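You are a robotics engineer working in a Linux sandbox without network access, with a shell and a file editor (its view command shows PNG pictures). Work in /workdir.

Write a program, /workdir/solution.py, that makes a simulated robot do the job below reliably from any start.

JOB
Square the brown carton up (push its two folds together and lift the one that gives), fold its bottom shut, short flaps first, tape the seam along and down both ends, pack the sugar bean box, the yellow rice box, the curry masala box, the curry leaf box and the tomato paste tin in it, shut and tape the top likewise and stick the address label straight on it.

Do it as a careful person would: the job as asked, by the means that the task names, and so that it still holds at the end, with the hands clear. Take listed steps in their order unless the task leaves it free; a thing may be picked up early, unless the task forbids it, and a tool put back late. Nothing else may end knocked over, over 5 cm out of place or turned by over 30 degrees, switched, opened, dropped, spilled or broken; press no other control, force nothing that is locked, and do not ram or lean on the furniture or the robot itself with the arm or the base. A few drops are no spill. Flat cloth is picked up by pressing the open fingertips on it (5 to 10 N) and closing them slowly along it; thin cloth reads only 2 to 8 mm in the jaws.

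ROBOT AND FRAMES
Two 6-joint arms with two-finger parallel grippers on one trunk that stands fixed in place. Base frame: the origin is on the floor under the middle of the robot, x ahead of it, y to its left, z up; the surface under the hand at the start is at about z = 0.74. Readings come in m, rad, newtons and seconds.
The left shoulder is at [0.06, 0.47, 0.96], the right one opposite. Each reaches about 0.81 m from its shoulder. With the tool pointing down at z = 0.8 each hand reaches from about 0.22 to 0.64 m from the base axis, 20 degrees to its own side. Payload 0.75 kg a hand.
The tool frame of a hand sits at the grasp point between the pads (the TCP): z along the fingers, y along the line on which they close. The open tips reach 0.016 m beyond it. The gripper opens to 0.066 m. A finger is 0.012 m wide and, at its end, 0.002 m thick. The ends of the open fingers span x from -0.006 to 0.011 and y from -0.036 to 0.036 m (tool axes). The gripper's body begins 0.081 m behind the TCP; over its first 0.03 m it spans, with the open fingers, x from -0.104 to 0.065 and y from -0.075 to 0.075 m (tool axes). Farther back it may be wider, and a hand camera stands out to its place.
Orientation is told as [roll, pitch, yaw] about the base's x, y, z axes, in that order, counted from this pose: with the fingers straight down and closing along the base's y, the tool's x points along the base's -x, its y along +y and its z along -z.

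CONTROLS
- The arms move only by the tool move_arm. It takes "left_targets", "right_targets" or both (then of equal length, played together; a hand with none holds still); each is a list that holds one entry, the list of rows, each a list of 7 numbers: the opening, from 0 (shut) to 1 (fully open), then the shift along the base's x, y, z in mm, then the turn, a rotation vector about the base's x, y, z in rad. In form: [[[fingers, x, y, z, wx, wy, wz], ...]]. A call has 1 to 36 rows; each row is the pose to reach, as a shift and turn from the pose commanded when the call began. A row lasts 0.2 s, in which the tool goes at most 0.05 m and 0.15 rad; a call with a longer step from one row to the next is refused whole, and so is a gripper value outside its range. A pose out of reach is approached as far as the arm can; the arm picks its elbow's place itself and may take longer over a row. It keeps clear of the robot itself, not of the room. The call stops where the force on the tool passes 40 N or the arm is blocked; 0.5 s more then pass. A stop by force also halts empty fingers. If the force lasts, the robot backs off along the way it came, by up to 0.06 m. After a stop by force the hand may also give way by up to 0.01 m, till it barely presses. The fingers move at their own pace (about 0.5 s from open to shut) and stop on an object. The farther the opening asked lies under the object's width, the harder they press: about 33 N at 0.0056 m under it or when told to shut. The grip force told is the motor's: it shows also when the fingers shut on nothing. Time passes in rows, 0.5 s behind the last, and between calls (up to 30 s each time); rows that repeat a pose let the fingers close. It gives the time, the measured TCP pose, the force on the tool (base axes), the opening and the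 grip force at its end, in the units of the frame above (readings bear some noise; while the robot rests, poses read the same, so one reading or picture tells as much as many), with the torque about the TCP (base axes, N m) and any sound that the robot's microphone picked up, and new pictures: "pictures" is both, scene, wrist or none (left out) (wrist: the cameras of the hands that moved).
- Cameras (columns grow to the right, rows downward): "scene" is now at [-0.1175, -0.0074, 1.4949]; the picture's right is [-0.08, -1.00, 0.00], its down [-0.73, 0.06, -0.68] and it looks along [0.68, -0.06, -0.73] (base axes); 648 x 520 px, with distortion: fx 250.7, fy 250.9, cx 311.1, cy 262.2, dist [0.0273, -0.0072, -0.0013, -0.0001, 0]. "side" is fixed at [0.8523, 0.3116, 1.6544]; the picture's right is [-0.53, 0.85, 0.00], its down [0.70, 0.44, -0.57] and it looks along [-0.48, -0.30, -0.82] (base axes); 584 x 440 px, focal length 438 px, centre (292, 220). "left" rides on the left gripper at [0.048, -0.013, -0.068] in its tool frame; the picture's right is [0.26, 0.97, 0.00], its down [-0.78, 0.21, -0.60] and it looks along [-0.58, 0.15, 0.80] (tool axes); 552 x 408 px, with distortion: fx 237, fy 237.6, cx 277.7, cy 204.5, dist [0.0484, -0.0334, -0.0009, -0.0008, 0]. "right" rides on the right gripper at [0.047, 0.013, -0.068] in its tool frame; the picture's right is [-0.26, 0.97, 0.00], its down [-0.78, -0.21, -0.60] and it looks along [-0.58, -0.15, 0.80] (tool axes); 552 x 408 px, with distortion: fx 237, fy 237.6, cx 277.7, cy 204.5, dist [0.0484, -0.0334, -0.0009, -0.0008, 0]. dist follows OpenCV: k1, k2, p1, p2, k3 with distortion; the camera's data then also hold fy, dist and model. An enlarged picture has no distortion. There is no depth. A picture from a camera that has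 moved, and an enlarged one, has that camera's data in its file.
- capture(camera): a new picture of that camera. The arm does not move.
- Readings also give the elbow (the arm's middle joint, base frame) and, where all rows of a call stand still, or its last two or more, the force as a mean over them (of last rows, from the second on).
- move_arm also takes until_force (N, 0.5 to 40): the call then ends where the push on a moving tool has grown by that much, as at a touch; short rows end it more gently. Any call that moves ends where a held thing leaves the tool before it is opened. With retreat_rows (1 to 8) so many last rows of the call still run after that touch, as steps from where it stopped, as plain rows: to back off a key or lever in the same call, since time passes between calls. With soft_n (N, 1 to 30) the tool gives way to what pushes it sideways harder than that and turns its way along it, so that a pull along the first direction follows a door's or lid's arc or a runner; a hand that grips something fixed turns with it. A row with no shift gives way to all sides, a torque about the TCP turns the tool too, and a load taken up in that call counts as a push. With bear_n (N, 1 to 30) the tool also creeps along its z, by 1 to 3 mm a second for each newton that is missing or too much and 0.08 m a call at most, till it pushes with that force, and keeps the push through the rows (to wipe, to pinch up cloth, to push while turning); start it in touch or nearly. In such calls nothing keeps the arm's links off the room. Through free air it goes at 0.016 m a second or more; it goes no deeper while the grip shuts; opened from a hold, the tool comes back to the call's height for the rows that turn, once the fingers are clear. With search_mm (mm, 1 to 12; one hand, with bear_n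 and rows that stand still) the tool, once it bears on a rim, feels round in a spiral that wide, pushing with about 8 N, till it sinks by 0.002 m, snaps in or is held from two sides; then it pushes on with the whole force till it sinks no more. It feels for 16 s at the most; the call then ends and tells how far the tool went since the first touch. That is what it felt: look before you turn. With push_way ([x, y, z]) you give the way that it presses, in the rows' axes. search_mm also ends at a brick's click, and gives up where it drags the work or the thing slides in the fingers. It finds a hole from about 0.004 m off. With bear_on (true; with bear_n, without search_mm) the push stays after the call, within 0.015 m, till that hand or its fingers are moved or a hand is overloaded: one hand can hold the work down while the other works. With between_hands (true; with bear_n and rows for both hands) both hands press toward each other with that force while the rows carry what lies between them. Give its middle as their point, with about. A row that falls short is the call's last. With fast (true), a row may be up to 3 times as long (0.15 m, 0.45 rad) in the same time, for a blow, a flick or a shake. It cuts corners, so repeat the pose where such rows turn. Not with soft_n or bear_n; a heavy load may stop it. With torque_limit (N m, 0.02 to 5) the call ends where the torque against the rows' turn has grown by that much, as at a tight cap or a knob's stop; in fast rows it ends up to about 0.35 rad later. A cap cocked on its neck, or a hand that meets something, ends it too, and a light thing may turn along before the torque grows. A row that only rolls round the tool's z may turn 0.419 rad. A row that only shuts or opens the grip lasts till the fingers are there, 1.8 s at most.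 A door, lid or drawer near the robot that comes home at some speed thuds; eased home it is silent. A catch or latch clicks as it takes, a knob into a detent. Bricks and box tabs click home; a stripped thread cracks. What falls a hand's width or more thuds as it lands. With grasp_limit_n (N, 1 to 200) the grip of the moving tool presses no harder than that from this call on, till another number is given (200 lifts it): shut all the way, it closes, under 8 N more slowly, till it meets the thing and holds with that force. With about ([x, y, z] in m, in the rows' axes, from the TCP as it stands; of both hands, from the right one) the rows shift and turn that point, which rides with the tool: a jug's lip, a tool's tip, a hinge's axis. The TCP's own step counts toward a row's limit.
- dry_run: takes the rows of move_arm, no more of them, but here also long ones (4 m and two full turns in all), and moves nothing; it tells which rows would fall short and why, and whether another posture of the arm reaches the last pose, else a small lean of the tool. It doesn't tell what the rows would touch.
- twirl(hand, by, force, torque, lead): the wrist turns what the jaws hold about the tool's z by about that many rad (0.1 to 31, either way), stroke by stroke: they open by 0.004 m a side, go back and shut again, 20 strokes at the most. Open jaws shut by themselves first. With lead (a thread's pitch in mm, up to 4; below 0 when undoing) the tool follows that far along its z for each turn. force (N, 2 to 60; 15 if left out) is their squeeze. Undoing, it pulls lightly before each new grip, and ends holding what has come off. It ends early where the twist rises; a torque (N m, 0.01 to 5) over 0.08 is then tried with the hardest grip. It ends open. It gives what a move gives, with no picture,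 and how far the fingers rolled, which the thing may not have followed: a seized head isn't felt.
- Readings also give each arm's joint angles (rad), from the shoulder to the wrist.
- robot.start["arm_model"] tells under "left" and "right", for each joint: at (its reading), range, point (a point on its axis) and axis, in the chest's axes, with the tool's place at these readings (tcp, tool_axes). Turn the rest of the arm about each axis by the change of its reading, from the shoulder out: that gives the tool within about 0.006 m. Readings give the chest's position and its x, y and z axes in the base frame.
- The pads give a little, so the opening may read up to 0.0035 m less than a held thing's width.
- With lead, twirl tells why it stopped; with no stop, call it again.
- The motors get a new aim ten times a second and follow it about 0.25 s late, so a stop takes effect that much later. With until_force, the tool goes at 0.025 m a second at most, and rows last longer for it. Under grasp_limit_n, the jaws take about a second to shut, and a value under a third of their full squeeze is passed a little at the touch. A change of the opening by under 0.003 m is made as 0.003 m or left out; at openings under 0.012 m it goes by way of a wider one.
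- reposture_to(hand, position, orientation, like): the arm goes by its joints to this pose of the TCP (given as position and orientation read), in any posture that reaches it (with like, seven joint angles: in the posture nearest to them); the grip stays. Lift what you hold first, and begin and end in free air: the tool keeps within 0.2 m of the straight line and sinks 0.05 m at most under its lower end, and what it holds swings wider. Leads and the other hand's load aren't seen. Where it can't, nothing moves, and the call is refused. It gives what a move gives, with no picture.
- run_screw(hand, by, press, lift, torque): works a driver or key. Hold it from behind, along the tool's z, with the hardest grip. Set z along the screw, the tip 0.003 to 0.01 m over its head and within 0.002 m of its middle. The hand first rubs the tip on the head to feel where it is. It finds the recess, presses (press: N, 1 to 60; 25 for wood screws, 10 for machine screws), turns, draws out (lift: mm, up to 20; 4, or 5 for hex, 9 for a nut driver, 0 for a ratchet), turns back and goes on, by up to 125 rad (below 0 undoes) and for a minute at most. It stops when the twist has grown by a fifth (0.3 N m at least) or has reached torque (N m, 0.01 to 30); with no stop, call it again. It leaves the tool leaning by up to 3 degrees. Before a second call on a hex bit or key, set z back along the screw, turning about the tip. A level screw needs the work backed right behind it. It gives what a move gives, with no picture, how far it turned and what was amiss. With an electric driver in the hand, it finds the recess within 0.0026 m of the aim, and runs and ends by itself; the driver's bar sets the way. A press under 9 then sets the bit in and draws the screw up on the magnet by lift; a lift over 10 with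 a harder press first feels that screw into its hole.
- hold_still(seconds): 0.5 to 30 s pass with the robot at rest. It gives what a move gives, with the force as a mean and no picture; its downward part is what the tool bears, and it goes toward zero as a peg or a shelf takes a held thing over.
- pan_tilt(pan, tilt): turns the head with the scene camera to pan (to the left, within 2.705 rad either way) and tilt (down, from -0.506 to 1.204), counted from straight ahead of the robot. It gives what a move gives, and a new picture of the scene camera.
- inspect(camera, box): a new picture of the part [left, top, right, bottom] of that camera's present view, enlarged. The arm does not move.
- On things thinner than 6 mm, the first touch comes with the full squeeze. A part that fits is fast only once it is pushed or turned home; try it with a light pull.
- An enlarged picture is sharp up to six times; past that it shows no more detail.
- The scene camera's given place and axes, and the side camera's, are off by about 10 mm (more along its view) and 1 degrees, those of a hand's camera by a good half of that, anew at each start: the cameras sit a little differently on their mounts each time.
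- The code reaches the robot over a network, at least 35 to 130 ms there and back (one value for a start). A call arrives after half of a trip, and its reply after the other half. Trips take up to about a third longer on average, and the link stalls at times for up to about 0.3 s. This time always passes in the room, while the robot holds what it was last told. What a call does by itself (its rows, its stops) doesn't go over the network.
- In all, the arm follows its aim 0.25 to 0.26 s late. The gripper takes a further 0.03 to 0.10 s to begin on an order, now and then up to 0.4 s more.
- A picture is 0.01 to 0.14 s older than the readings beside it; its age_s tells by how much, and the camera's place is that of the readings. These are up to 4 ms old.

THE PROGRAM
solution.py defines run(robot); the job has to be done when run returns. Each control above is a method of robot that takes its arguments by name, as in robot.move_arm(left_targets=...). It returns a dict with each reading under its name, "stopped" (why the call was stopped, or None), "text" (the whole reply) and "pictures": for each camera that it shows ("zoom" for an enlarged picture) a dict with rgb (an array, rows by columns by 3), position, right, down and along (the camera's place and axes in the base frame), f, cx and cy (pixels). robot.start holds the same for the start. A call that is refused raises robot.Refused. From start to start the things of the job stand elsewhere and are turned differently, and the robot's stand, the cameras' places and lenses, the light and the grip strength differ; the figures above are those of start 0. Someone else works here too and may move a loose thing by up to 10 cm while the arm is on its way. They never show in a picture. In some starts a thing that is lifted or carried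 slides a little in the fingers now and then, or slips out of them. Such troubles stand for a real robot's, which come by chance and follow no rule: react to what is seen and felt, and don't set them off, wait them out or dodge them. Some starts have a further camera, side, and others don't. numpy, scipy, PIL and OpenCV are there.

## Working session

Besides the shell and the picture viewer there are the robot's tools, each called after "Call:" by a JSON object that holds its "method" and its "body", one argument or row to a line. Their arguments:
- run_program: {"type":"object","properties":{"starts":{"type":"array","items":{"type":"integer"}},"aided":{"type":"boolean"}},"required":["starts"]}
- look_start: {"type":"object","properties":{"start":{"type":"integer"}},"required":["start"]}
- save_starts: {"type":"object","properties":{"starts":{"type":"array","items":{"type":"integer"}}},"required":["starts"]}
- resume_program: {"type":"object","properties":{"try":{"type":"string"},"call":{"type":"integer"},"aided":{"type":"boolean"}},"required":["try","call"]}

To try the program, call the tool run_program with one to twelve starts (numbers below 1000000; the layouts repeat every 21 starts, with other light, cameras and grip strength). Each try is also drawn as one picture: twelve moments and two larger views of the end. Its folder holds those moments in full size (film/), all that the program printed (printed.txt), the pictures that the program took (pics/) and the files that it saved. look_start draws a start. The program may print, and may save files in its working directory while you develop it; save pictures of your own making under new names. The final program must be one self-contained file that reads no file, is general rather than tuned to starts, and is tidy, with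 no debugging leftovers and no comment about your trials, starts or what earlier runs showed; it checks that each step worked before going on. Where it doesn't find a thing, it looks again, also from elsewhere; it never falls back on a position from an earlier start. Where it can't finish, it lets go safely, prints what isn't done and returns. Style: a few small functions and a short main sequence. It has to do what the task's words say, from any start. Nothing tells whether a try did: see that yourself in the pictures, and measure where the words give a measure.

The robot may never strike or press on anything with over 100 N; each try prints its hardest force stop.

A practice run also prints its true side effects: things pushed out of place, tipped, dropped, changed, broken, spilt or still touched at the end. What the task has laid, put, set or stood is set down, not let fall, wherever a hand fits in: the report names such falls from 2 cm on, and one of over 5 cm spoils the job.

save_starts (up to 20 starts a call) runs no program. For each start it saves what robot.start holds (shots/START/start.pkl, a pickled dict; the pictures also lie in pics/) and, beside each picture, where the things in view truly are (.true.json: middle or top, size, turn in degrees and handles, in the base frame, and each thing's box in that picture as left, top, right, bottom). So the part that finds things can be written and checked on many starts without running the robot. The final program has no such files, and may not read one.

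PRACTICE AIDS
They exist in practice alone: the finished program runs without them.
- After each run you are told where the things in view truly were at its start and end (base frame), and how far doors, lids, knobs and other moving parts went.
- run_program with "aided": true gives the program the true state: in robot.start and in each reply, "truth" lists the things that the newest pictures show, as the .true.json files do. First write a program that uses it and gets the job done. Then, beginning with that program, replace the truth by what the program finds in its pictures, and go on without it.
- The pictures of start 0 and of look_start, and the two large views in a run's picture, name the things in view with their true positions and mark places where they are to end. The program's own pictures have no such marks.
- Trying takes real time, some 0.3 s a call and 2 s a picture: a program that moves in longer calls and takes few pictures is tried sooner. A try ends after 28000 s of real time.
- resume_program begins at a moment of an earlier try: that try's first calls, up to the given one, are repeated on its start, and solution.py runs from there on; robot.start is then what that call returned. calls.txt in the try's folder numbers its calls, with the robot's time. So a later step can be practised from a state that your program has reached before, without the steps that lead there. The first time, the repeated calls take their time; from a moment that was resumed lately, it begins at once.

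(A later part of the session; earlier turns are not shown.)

```bash
cd /workdir && ls && ls dev && cat dev/core.py
```

```text
__pycache__
b.sh
dev
l.sh
mont.py
pics
runs
shots
solution.py
start0
tmp
box.py
core.py
core_old.py
dbg.py
e1.py
e10.py
e11.py
e12.py
e13.py
e14.py
e15.py
e16.py
e17.py
e18.py
e19.py
e2.py
e20.py
e21.py
e22.py
e23.py
e24.py
e25.py
e26.py
e27.py
e28.py
e29.py
e3.py
e30.py
e31.py
e32.py
e4.py
e5.py
e6.py
e7.py
e8.py
e9.py
eyes.py
f1.py
f2.py
f3.py
fake.py
gun.py
job.py
job_old.py
kin0.py
tt.py
vision.py
x0.py
import copy

import cv2
import numpy as np
from scipy.spatial.transform import Rotation

X, Y, Z = np.eye(3)
TABLE = 0.74
DOWN = np.diag([-1.0, 1.0, -1.0])
ROW_TIME = 0.2
JOINT_LIMITS = np.array([[-3.05, 3.05], [-1.81, 1.22], [0.04, 3.10], [-3.05, 3.05], [-1.83, 2.19], [-3.05, 3.05]])
JOINT_STIFFNESS = np.array([250.0, 270.0, 250.0, 80.0, 120.0, 60.0])


class Failed(Exception):
    """A step of the job could not be done."""


# ---------------------------------------------------------------- geometry

def vec(*values):
    return np.array(values, float)


def norm(v):
    return float(np.linalg.norm(v))


def unit(v):
    return np.asarray(v, float) / np.linalg.norm(v)


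def turn(rotation_vector):
    return Rotation.from_rotvec(rotation_vector).as_matrix()


def rot(axis, degrees):
    return turn(unit(axis) * np.radians(degrees))


def rotvec(R):
    return Rotation.from_matrix(R).as_rotvec()


def tool(along, closing):
    """Tool axes with the fingers pointing along one direction and closing along another."""
    z = unit(along)
    y = unit(closing - np.dot(closing, z) * z)
    return np.column_stack([np.cross(y, z), y, z])


def about_y(a):
    c, s = np.cos(a), np.sin(a)
    return np.array([[c, 0, s], [0, 1, 0], [-s, 0, c]])


def about_z(a):
    c, s = np.cos(a), np.sin(a)
    return np.array([[c, -s, 0], [s, c, 0], [0, 0, 1]])


def wrap(a, period=2 * np.pi):
    return (a + period / 2) % period - period / 2


# ---------------------------------------------------------------- arms

def chain(side, q):
    """Tool position and axes, and the points and axes of the six joints (side: 1 right, -1 left)."""
    shoulder = vec(0.06, -0.47 * side, 0.96)
    upper = about_z(side * q[0]) @ about_y(q[1])
    elbow = shoulder + upper @ vec(0.0595, 0, 0.3)
    fore = upper @ about_y(q[2])
    wrist = elbow + 0.3 * fore[:, 2]
    hand = fore @ about_z(side * q[3]) @ about_y(q[4])
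    points = np.array([shoulder, shoulder, elbow, wrist, wrist, wrist])
    axes = np.array([side * Z, upper[:, 1], upper[:, 1], side * fore[:, 2], hand[:, 1], side * hand[:, 2]])
    return wrist + 0.1998 * hand[:, 2], hand @ about_z(side * q[5]), points, axes


def joints_for(side, p, R, near=None):
    """Joint angles for a tool pose; of the two wrist postures, the one nearer to the given angles."""
    d = p - 0.1998 * R[:, 2] - vec(0.06, -0.47 * side, 0.96)
    upper, offset = np.hypot(0.0595, 0.3), np.arctan2(0.0595, 0.3)
    waist = np.arctan2(d[1], d[0])
    bend = np.arccos(np.clip((d @ d - upper ** 2 - 0.09) / (0.6 * upper), -1, 1))
    lean = np.arctan2(np.hypot(d[0], d[1]), d[2]) - np.arctan2(0.3 * np.sin(bend), upper + 0.3 * np.cos(bend))
    M = (about_z(waist) @ about_y(lean + bend)).T @ R
    options = [vec(side * waist, lean - offset, bend + offset, side * np.arctan2(f * M[1, 2], f * M[0, 2]),
                   f * np.arccos(np.clip(M[2, 2], -1, 1)), side * np.arctan2(f * M[2, 1], -f * M[2, 0]))
               for f in (1, -1)]
    if near is None:
        return options[0]
    return min((near + wrap(q - near) for q in options), key=lambda q: norm(q - near))


class Arm:
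    """One arm, with a model of how far its soft joints trail their command."""

    def __init__(self, name, side):
        self.name, self.side = name, side
        self.grip = 1.0
        self.offset = np.zeros(6)
        self.way = np.zeros(6)
        self.trim = np.zeros(6)
        self.load = (0.0, np.zeros(3))
        self.friction = vec(0.003, 0.018, 0.0075, 0.002, 0.003, 0.003)
        self.sag = vec(0, 0.0031, 0.0012, 0.012, 0.006, 0)
        self.doubt = [np.diag([(0.4 * f) ** 2, (0.3 * s) ** 2]) for f, s in zip(self.friction, self.sag)]

    def read(self, reply):
        n = self.name
        self.read_p = vec(*reply[n + '_position'])
        self.read_R = Rotation.from_euler('xyz', reply[n + '_orientation']).as_matrix() @ DOWN
        coarse = np.delete(vec(*reply[n + '_joint angles']), 2)
        fine = joints_for(self.side, self.read_p, self.read_R, coarse)
        self.q = (fine if np.abs(fine - coarse).max() < 0.008 else coarse) + self.offset
        self.p, self.R = chain(self.side, self.q)[:2]
        self.force = vec(*reply[n + '_contact_force'])
        self.width = reply[n + '_gripper_width']

    def rezero(self, offset):
        change, self.offset = offset - self.offset, offset
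        self.q = self.q + change
        self.p, self.R = chain(self.side, self.q)[:2]
        self.aim_at(self.aim_q + change)

    def margin(self, q):
        """How far (rad) a posture is from joint limits and from a stretched elbow."""
        q = q - self.offset
        return min((q - JOINT_LIMITS[:, 0]).min(), (JOINT_LIMITS[:, 1] - q).min(), q[2] - 0.35)

    def follow(self, poses, q):
        """Joint angles along straight lines through the poses from posture q, and the margin of that way."""
        way, worst = [], self.margin(q)
        for p1, R1 in poses:
            p0, R0 = chain(self.side, q)[:2]
            spin = rotvec(R1 @ R0.T)
            count = int(max(norm(p1 - p0) / 0.03, norm(spin) / 0.12)) + 1
            for t in np.arange(1, count + 1) / count:
                last, q = q, joints_for(self.side, p0 + t * (p1 - p0), turn(t * spin) @ R0, q)
                worst = min(worst, self.margin(q), max(0.6 - np.abs(q - last).max(), 0.03))
            way.append(q)
        return way, worst

    def posture(self, poses):
        """The wrist posture at the first pose from which all the poses are best reached, and its margin."""
        q = joints_for(self.side, *poses[0])
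        options = [q, wrap(q * [1, 1, 1, 1, -1, 1] + [0, 0, 0, np.pi, 0, np.pi])]
        margins = [self.follow(poses, q)[1] for q in options]
        best = int(np.argmax([min(m, 0.3) - 0.01 * np.abs(q[[3, 5]]).sum() for m, q in zip(margins, options)]))
        return options[best], margins[best]

    def terms(self, q, way):
        """Per joint: friction term, own weight's torque, and the give under what the hand carries."""
        p, R, points, axes = chain(self.side, q)

        def torque(weight, at):
            return np.einsum('ij,ij->i', axes, np.cross(at - points, weight * Z))

        own = (torque(3.9, points[2]) * [1, 1, 0, 0, 0, 0]
               + torque(9.8, (points[2] + points[3]) / 2) * [1, 1, 1, 0, 0, 0] + torque(8.8, p - 0.12 * R[:, 2]))
        carried = torque(self.load[0], p + R @ self.load[1])
        drag = way * vec(1, 0.62 + 0.06 * abs(own[1] + carried[1]), 1, 1, 1, 1)
        return drag, own, carried / JOINT_STIFFNESS

    def lead(self, q, way):
        """How far the command has to lie beyond the joint angles wanted."""
        drag, own, give = self.terms(q, way)
        return self.friction * drag + self.sag * own + give

    def command(self, q, way):
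        return chain(self.side, q - self.offset + self.lead(q, way) + self.trim)[:2]

    def observed_lead(self):
        return joints_for(self.side, *self.sent, self.q) + self.offset - self.q

    def learn(self, moved):
        """Refine the joint model after a move through free air."""
        miss = self.observed_lead() - self.lead(self.q, self.way)
        drag, own, _ = self.terms(self.q, self.way)
        for i in np.flatnonzero(moved & (np.abs(miss) < 0.025)):
            h = vec(drag[i], own[i])
            gain = self.doubt[i] @ h / (h @ self.doubt[i] @ h + 0.003 ** 2)
            self.friction[i] += gain[0] * miss[i]
            self.sag[i] += gain[1] * miss[i]
            self.doubt[i] = self.doubt[i] - np.outer(gain, h @ self.doubt[i])

    def aim_at(self, q):
        self.aim_q = q
        self.aim_p, self.aim_R = chain(self.side, q)[:2]

    def resume_from_reading(self):
        """After a stop the command is not told; take it from where the arm rests."""
        self.way, self.trim = np.zeros(6), np.zeros(6)
        self.aim_at(self.q)
        self.sent = self.command(self.q, self.way)


def lay_rows(paths, speed, spin, by_joints):
    """Cut each arm's waypoints (position, axes, grip; None keeps a value) into rows of joint angles and grip."""
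    now = {a: (a.aim_p, a.aim_R, a.grip, a.aim_q) for a in paths}
    rows = {a: [] for a in paths}
    for k in range(max(map(len, paths.values()))):
        goal, count = {}, 1.0
        for a, path in paths.items():
            given = tuple(path[min(k, len(path) - 1)]) + (None, None)
            p, R, grip = (old if new is None else new for new, old in zip(given[:3], now[a]))
            q = joints_for(a.side, p, R, None if by_joints else now[a][3])
            goal[a] = (p, R, grip, q)
            count = max(count, norm(p - now[a][0]) / speed / ROW_TIME, norm(rotvec(R @ now[a][1].T)) / spin / ROW_TIME,
                        np.abs(q - now[a][3]).max() / spin / ROW_TIME if by_joints else 0)
        count = int(np.ceil(count - 1e-6))
        for a in paths:
            (p0, R0, _, q0), (p1, R1, grip, q1) = now[a], goal[a]
            q = q0
            for t in np.arange(1, count + 1) / count:
                q = q0 + t * (q1 - q0) if by_joints else joints_for(
                    a.side, p0 + t * (p1 - p0), turn(t * rotvec(R1 @ R0.T)) @ R0, q)
                rows[a].append((q, grip))
            now[a] = (p1, R1, grip, q)
    return rows


class Rig:
    """The robot: both arms and the cameras."""

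    def __init__(self, robot):
        self.robot = robot
        self.left, self.right = Arm('left', -1), Arm('right', 1)
        self.arms = (self.left, self.right)
        self.note(robot.start)

    def note(self, reply):
        if 'left_position' in reply:
            for arm in self.arms:
                arm.read(reply)
        return reply

    def call(self, name, **arguments):
        return self.note(getattr(self.robot, name)(**arguments))

    def anchor(self, arm, p=None, R=None, like=None):
        """Go to an absolute pose in free air, so that the command is known exactly."""
        q = joints_for(arm.side, arm.aim_p if p is None else p, arm.aim_R if R is None else R,
                       arm.q if like is None else like)
        arm.way, arm.trim = np.zeros(6), np.zeros(6)
        p, R = arm.command(q, arm.way)
        self.call('reposture_to', hand=arm.name, position=p.tolist(), like=np.insert(q, 2, 0).tolist(),
                  orientation=Rotation.from_matrix(R @ DOWN).as_euler('xyz').tolist())
        arm.sent = (p, R)
        arm.aim_at(q)

    def play(self, rows, **options):
        """Send rows of (joint angles, grip, friction way); False if the robot stopped them."""
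        poses = {a: [a.sent] for a in rows}
        plan = {a: [] for a in rows}
        for k in range(len(next(iter(rows.values())))):
            goal = {a: a.command(rows[a][k][0], rows[a][k][2]) for a in rows}
            parts = int(max(max(norm(goal[a][0] - poses[a][-1][0]) / 0.049,
                                norm(rotvec(goal[a][1] @ poses[a][-1][1].T)) / 0.148) for a in rows)) + 1
            for a in rows:
                (p0, R0), (p1, R1) = poses[a][-1], goal[a]
                for t in np.arange(1, parts + 1) / parts:
                    poses[a].append((p0 + t * (p1 - p0), turn(t * rotvec(R1 @ R0.T)) @ R0))
                    plan[a].append((poses[a][-1], rows[a][k]))
        total = len(next(iter(plan.values())))
        for part in np.array_split(np.arange(total), -(-total // 36)):
            targets = {a.name + '_targets': [[[float(plan[a][k][1][1]), *(1000 * (plan[a][k][0][0] - a.sent[0])).tolist(),
                                               *rotvec(plan[a][k][0][1] @ a.sent[1].T).tolist()] for k in part]]
                       for a in rows}
            reply = self.call('move_arm', **targets, **options)
            for a in rows:
                a.sent, (q, a.grip, a.way) = plan[a][part[-1]]
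                a.aim_at(joints_for(a.side, *chain(a.side, q)[:2], a.q))
            if reply['stopped'] or 'out of reach' in reply['text']:
                for a in rows:
                    a.resume_from_reading()
                return False
        return True

    def move(self, paths, speed=0.2, spin=0.7, hold=0, free=False, by_joints=False, **options):
        """Move the arms through their waypoints together; free says that they touch nothing at the end."""
        rows, travel = {}, {}
        for arm, laid in lay_rows(paths, speed, spin, by_joints).items():
            q0, way, run = arm.aim_q, arm.way, np.zeros(6)
            rows[arm] = []
            for q, grip in laid + laid[-1:] * hold:
                step = q - q0
                run = np.where(step * run < 0, step, run + step)
                q0, way = q, np.clip(way + step / 0.0015, -1, 1)
                rows[arm].append((q, grip, way))
            travel[arm] = np.abs(run) > 0.03
            if free:
                arm.trim = np.zeros(6)
        done = self.play(rows, **options)
        if done and free:
            for arm in paths:
                arm.learn(travel[arm])
        return done

    def go(self, arm, p=None, R=None, grip=None, **options):
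        return self.move({arm: [(p, R, grip)]}, **options)

    def shift(self, arm, d, **options):
        return self.go(arm, arm.aim_p + d, **options)

    def glide(self, arm, p, R, like=None):
        """Through free air: straight where the wrist allows it, else by the joints."""
        (q,), margin = arm.follow([(p, R)], arm.aim_q)
        if margin > 0.05 and (like is None or norm(q - like) < 0.1):
            if not self.go(arm, p, R, speed=0.25, free=True):
                raise Failed(f'the {arm.name} hand was stopped on its way')
        else:
            self.anchor(arm, p, R, arm.posture([(p, R)])[0] if like is None else like)

    def reach(self, arm, poses, grip=None, height=1.08):
        """Travel above everything to the first of the poses, in a posture that suits them all."""
        p, R = poses[0]
        above = vec(p[0], p[1], max(height, p[2]))
        q, margin = arm.posture(poses)
        if margin < 0:
            raise Failed(f'the {arm.name} hand cannot reach {np.round(p, 2)}')
        if arm.aim_p[2] < height - 0.01:
            self.glide(arm, vec(arm.aim_p[0], arm.aim_p[1], height), arm.aim_R)
        if grip is not None and grip != arm.grip:
            self.go(arm, grip=grip)
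        high = joints_for(arm.side, above, R, q)
        self.glide(arm, above, R, high if arm.margin(high) > 0.05 else None)
        self.glide(arm, p, R, q)

    def settle(self, *arms, within=0.0015, tries=2):
        """In free air, take out what is left of the joints' lag."""
        for _ in range(tries):
            rows = {}
            for a in arms:
                if norm(a.aim_p - a.p) > within or norm(rotvec(a.aim_R @ a.R.T)) > 8 * within:
                    error = a.aim_q - a.q
                    way = np.where(np.abs(error) > 0.0015, np.sign(error), a.way)
                    seen = a.observed_lead() - a.lead(a.q, a.way)
                    a.trim = np.where(way * a.way > 0, seen, 0.3 * seen).clip(-0.03, 0.03)
                    rows[a] = [(a.aim_q, a.grip, way)] * 2
            if rows:
                self.play(rows)
```

```bash
cd /workdir && cat dev/vision.py
```

```text
# ---------------------------------------------------------------- pictures

class View:
    """An undistorted picture and the pose of its camera."""

    def __init__(self, picture):
        self.f, self.centre = picture['f'], vec(picture['cx'], picture['cy'])
        self.position = vec(*picture['position'])
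        self.axes = np.column_stack([picture['right'], picture['down'], picture['along']])
        self.rgb = np.float32(picture['rgb'])
        self.size = vec(*self.rgb.shape[1::-1])
        if 'dist' in picture:
            cx, cy = self.centre - 0.5
            lens, ideal = (vec([self.f, 0, cx], [0, fy, cy], [0, 0, 1]) for fy in (picture.get('fy', self.f), self.f))
            self.rgb = cv2.undistort(self.rgb, lens, vec(*picture['dist']), None, ideal)

    def balance(self, white):
        """Hue, saturation and brightness, with the given colour as grey of brightness 1."""
        smooth = cv2.GaussianBlur(self.rgb, (0, 0), 0.8) / np.float32(white)
        self.hue, self.saturation, self.value = cv2.split(cv2.cvtColor(smooth, cv2.COLOR_RGB2HSV))
        return self

    def placed(self, position, axes):
        view = copy.copy(self)
        view.position, view.axes = position, axes
        return view

    def project(self, points):
        d = (points - self.position) @ self.axes
        return self.centre + self.f * d[..., :2] / np.maximum(d[..., 2:], 0.01)

    def on_level(self, pixels, z):
        xy = (np.asarray(pixels, float) - self.centre) / self.f
        ray = xy @ self.axes[:, :2].T + self.axes[:, 2]
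        return self.position + ray * (z - self.position[2]) / np.minimum(ray[..., 2:], -0.01)

    def scale(self, point):
        """Pixels to the metre at a point."""
        return self.f / max((point - self.position) @ self.axes[:, 2], 0.03)

    def shows(self, pixels, border=3):
        return ((pixels > border) & (pixels < self.size - border)).all(-1)

    def colour(self, hue, within, saturation, most=1.0, value=0.3):
        return ((np.abs(wrap(self.hue - hue, 360)) < within) & (self.saturation > saturation)
                & (self.saturation <= most) & (self.value > value))

    def robot(self):
        return (self.value < 0.47) & (self.saturation < 0.25)


def sample(image, pixels):
    grid = np.float32(pixels).reshape(-1, pixels.shape[-2], 2) - np.float32(0.5)
    values = cv2.remap(np.float32(image), grid[..., 0], grid[..., 1], cv2.INTER_LINEAR)
    return values.reshape(pixels.shape[:-1] + image.shape[2:])


def table_grid(step):
    x, y = np.meshgrid(np.arange(0.1, 0.76, step), np.arange(-0.7, 0.7, step), indexing='ij')
    return np.stack([x, y, np.full_like(x, TABLE)], -1)


def table_colour(views):
    grid = table_grid(0.01)[20:52, 20:125].reshape(-1, 3)
    c = np.concatenate([sample(v.rgb, v.project(grid))[v.shows(v.project(grid))] for v in views]) + 1
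    grey = c[np.ptp(c, axis=1) < 0.3 * c.max(1)]
    return np.median(grey[grey.max(1) >= np.percentile(grey.max(1), 30)], 0)


def morph(mask, operation, pixels):
    size = 2 * max(int(round(pixels / 2)), 1) + 1
    return cv2.morphologyEx(np.uint8(mask), operation, cv2.getStructuringElement(cv2.MORPH_ELLIPSE, (size, size)))


def blobs(mask):
    """Outlines of the mask's patches, the largest first."""
    found = cv2.findContours(np.uint8(mask), cv2.RETR_EXTERNAL, cv2.CHAIN_APPROX_NONE)[0]
    return sorted(found, key=cv2.contourArea, reverse=True)


def hull(pixels):
    return cv2.convexHull(np.float32(pixels).clip(-9999, 9999))[:, 0]


def painted(view, parts):
    mask = np.zeros(view.rgb.shape[:2], np.uint8)
    for part in parts:
        cv2.fillConvexPoly(mask, np.int32(16 * hull(view.project(part)) - 8), 1, shift=4)
    return mask


def outline(view, parts):
    """Points on the outline of a shape made of convex parts, as weights of its corners, and their outward normals."""
    pixels = view.project(np.concatenate(parts))
    edges, first = [], 0
    for part in parts:
        ring = first + cv2.convexHull(np.float32(pixels[first:first + len(part)]), returnPoints=False).ravel()
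        edges += zip(ring, np.roll(ring, -1))
        first += len(part)
    step = np.clip(np.ptp(pixels, axis=0).max() / 50, 1.5, 7)
    weights, normals = [], []
    for i, j in edges:
        d = pixels[j] - pixels[i]
        count = min(int(round(norm(d) / step)), 200)
        for t in (np.arange(count) + 0.5) / max(count, 1):
            weights.append(np.bincount([i, j], [1 - t, t], len(pixels)))
            normals.append(unit([d[1], -d[0]]))
    weights, normals = np.reshape(weights, (-1, len(pixels))), np.reshape(normals, (-1, 2))
    at = view.project(weights @ np.concatenate(parts))
    free = view.shows(at) & (sample(painted(view, parts), at + 3 * normals) < 0.1)
    return weights[free], normals[free]


def match(view, mask, parts, reach):
    """For points of the shape's outline, the nearest edge of the mask; also how many points are not hidden."""
    weights, normals = outline(view, parts)
    if len(weights) == 0:
        return weights, normals, normals, 0
    corners = np.concatenate(parts)
    at = view.project(weights @ corners)
    span = max(int(reach * view.scale(corners.mean(0))), 3)
    steps = np.arange(-span, span + 1.0)
    line = at[:, None] + steps[:, None] * normals[:, None]
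    inside = sample(mask, line) > 0.5
    hidden = (sample(morph(view.robot(), cv2.MORPH_DILATE, 6), line) > 0) | ~view.shows(line)
    cost = np.where(inside[:, :-1] & ~inside[:, 1:] & ~hidden[:, 1:], np.abs(steps[:-1] + 0.5), np.inf)
    i = np.flatnonzero(np.isfinite(cost.min(1)))
    if len(i) == 0:
        return weights[i], normals[i], normals[i], np.sum(~hidden[:, span])
    edge = line[i, cost.argmin(1)[i]]
    near = np.arange(-2.5, 4)
    change = (np.diff(sample(view.rgb, edge[:, None] + near[:, None] * normals[i, None]), axis=1) ** 2).sum(2) + 1
    edge = edge + normals[i] * (change @ (near[:-1] + 0.5) / change.sum(1))[:, None]
    return weights[i], normals[i], edge, np.sum(~hidden[:, span])


def fit(views, masks, shape, guess, spread, reaches=(0.03, 0.015, 0.008, 0.004), place=None):
    """Numbers for which the shape's outline lies on the edges of the masks, and the share of it that does.

    With place, the numbers also set the cameras' poses."""
    x = guess = vec(*guess)
    seen = place or (lambda _: views)

    def misses(x):
        corners = np.concatenate(shape(x))
        return np.concatenate([((v.project(weights @ corners) - edge) * normals).sum(1) / s
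                               for v, s, (weights, normals, edge, _) in zip(seen(x), scales, matches)])

    for reach in reaches:
        scales = [v.scale(np.concatenate(shape(x)).mean(0)) for v in seen(x)]
        matches = [match(v, mask, shape(x), reach) for v, mask in zip(seen(x), masks)]
        for _ in range(4):
            miss = misses(x)
            slope = np.column_stack([(misses(x + 1e-3 * d) - miss) / 1e-3 for d in np.diag(spread)])
            weight = 1 / (1 + (miss / (reach / 4)) ** 2) / (reach / 2) ** 2
            x = x - spread * np.linalg.solve(slope.T * weight @ slope + np.eye(len(x)),
                                             slope.T * weight @ miss + (x - guess) / spread)
    return x, np.sum(np.abs(misses(x)) < reaches[-1] / 2) / max(sum(m[3] for m in matches), 30)


# ---------------------------------------------------------------- shapes

def heading(yaw):
    return vec(np.cos(yaw), np.sin(yaw), 0)


def block(xs, ys, zs):
    return vec(*[(x, y, z) for x in xs for y in ys for z in zs])


def drum(x, y, radius, zs):
    return vec(*[vec(x, y, z) + radius * heading(a) for a in np.arange(24) * np.pi / 12 for z in zs])


def on_table(parts, pose):
    """The parts of a shape at a pose (x, y, yaw) on the table."""
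    return [part @ about_z(pose[2]).T + vec(pose[0], pose[1], TABLE) for part in parts]


def card_mask(view):
    return morph(view.colour(33, 11, 0.24, 0.58), cv2.MORPH_CLOSE, view.f / 45)


FLAT = [block((-0.1185, 0.121), (-0.1365, 0.1365), (0, 0.0035)), block((0.049, 0.287), (-0.1365, 0.1365), (0.008, 0.0118)),
        block((0.12, 0.287), (-0.1337, 0.1337), (0, 0.008)), block((-0.1215, 0.2895), (-0.05, 0.05), (0, 0.0045)),
        np.r_[block((-0.1185,), (-0.1337, 0.1337), (0.0045,)), block((0.051,), (-0.1337, 0.1337), (0.003, 0.0114))],
        block((0.05, 0.2895), (-0.05, 0.05), (0.004, 0.012))]


def find_flat(view):
    """Pose of the flat carton's front wall: the best place for its rectangle on a plan of the table."""
    grid = table_grid(0.005)
    plan = sample(card_mask(view), view.project(grid))
    x, y = np.meshgrid(*[np.arange(-52, 53) * 0.005] * 2, indexing='ij')
    best = (0, None)
    for yaw in np.radians(np.arange(-180, 0, 3)):
        c, s = heading(yaw)[:2]
        cover = cv2.filter2D(plan, -1, np.float32((np.abs(c * x + s * y) < 0.206) & (np.abs(c * y - s * x) < 0.136)),
                             borderType=cv2.BORDER_CONSTANT)
        middle = grid.reshape(-1, 3)[cover.argmax()]
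        best = max(best, (cover.max(), (*(middle - 0.085 * heading(yaw))[:2], yaw)), key=lambda b: b[0])
    return vec(*best[1])


class Thing:
    """A loose thing, known by its size and main colour."""

    def __init__(self, name, size, colour, bridge=0.026):
        self.name, self.size, self.colour, self.bridge = name, vec(*size), colour, bridge
        self.round = size[0] == size[1]

    def shape(self, pose, view, floor=0.0):
        """The coloured part: a whole box, or the side of a tin that faces the camera."""
        length, width, height = self.size
        if not self.round:
            return on_table([block((-length / 2, length / 2), (-width / 2, width / 2), (floor, floor + height))], pose)
        to = view.position[:2] - pose[:2]
        angles = np.linspace(-0.95, 0.95, 9) * np.arccos(min(width / 2 / norm(to), 0.9))
        return on_table([vec(*[0.49 * width * heading(a) + (floor + z) * Z for a in pair for z in (0.003, height - 0.003)])
                         for pair in zip(angles, angles[1:])], (*pose[:2], np.arctan2(to[1], to[0])))

    def find(self, view, near=None, within=0.15, floor=0.0):
        """Pose (x, y, yaw) of the patch of its colour that is most like it, or None."""
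        level = TABLE + floor + self.size[2] / 2
        scale = view.scale(vec(*(SPOT if near is None else near)[:2], level))
        mask = morph(view.colour(*self.colour, value=0.2), cv2.MORPH_CLOSE, self.bridge * scale)
        best = (0.6, None, None)
        for blob in blobs(morph(mask, cv2.MORPH_OPEN, 0.002 * scale))[:12]:
            ring = hull(blob + 0.5)
            middle = view.on_level((ring.min(0) + ring.max(0)) / 2, level)
            if not 0.1 < middle[0] < 0.7 or norm(middle[:2] - (SPOT if near is None else near)[:2]) > (0.7 if near is None else within):
                continue
            for yaw in np.radians(np.arange(0, 10 if self.round else 180, 10)):
                pose = vec(*middle[:2], yaw)
                model = hull(view.project(np.concatenate(self.shape(pose, view, floor))))
                shift = (ring.min(0) + ring.max(0) - model.min(0) - model.max(0)) / 2
                common = cv2.intersectConvexConvex(ring, model + shift)[0]
                score = common / (cv2.contourArea(ring) + cv2.contourArea(model) - common)
                if score > best[0]:
                    pose[:2] = view.on_level(view.project(middle) + shift, level)[:2]
                    best = (score, pose, ring)
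        if best[1] is None:
            return None
        if not self.round:
            mask = cv2.fillConvexPoly(np.zeros_like(mask), np.int32(best[2]), 1)
        pose, support = fit([view], [mask], lambda x: self.shape(x, view, floor), best[1], vec(0.02, 0.02, 0.3),
                            (0.012, 0.008, 0.005))
        self.dbg = best[0], support, mask
        return pose if support > 0.4 else None


RED = (2, 11, 0.4)
SUGAR = Thing('sugar bean box', (0.11, 0.056, 0.042), RED)
RICE = Thing('yellow rice box', (0.11, 0.056, 0.042), (220, 28, 0.2))
MASALA = Thing('curry masala box', (0.085, 0.05, 0.03), (24, 11, 0.62))
LEAF = Thing('curry leaf box', (0.08, 0.046, 0.028), (110, 38, 0.22))
TIN = Thing('tomato paste tin', (0.054, 0.054, 0.038), RED, bridge=0.012)
GOODS = (SUGAR, RICE, MASALA, LEAF, TIN)
SPOT = vec(0.385, -0.04, TABLE)


HANDLE = Thing('tape gun', (0.128, 0.019, 0.03), RED, bridge=0)
GUN_LEVEL = 0.029
GUN_RED = [block((-0.064, 0.064), (-0.0093, 0.0093), (-0.0147, 0.0147)), drum(0.124, 0.027, 0.0372, (0.024,))]


def find_gun(view):
    """Pose of the lying tape gun, from its handle and the hub of its roll, or None."""
    handle = HANDLE.find(view, floor=GUN_LEVEL - 0.015)
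    if handle is None:
        return None
    parts = [part + GUN_LEVEL * Z for part in GUN_RED]
    fits = [fit([view], [view.colour(*RED)], lambda x: on_table(parts, x), handle + vec(0, 0, about), vec(0.02, 0.02, 0.2),
                (0.02, 0.01, 0.005, 0.004)) for about in (0, np.pi)]
    pose, support = max(fits, key=lambda f: f[1])
    return pose if support > 0.5 else None


LENGTH, WIDTH, WALL, FLAP, CARD = 0.24, 0.17, 0.10, 0.085, 0.0035
LYING, STANDING, ON_END = np.column_stack([X, Z, -Y]), np.eye(3), np.column_stack([Z, Y, -X])
OPEN, SHUT = np.zeros(4), np.full(4, np.pi / 2)
K=[.05,.0515,.0485,.002]


def carton(pose, stance, walls=np.pi / 2, upper=OPEN, lower=OPEN):
    """The carton's twelve panels; the flaps' angles go round from the end that its yaw points to."""
    a, b = LENGTH / 2 * X, WIDTH / 2 * heading(walls)
    corners = [a - b, a + b, b - a, -a - b, a - b]
    parts = []
    for k, (p, q) in enumerate(zip(corners, corners[1:])):
        along, half = unit(q - p), norm(q - p) / 2
        out = vec(along[1], -along[0], 0)
        parts.append((p + q) / 2 + block((-half, half), (0, CARD), (-K[0], K[0])) @ [along, out, Z])
        for up, angle in ((Z, upper[k]), (-Z, lower[k])):
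            c, s = np.cos(angle), np.sin(angle)
            flap = block((K[3] - half, half - K[3]), (0, CARD), (0, FLAP)) @ [along, c * out + s * up, c * up - s * out]
            parts.append((p + q) / 2 + up * (K[1] if k % 2 else K[2]) + flap)
    parts = np.array(parts) @ stance.T
    return on_table(parts - parts[..., 2].min() * Z, pose)


def tube(x):
    return carton(x, LYING, x[3])
```

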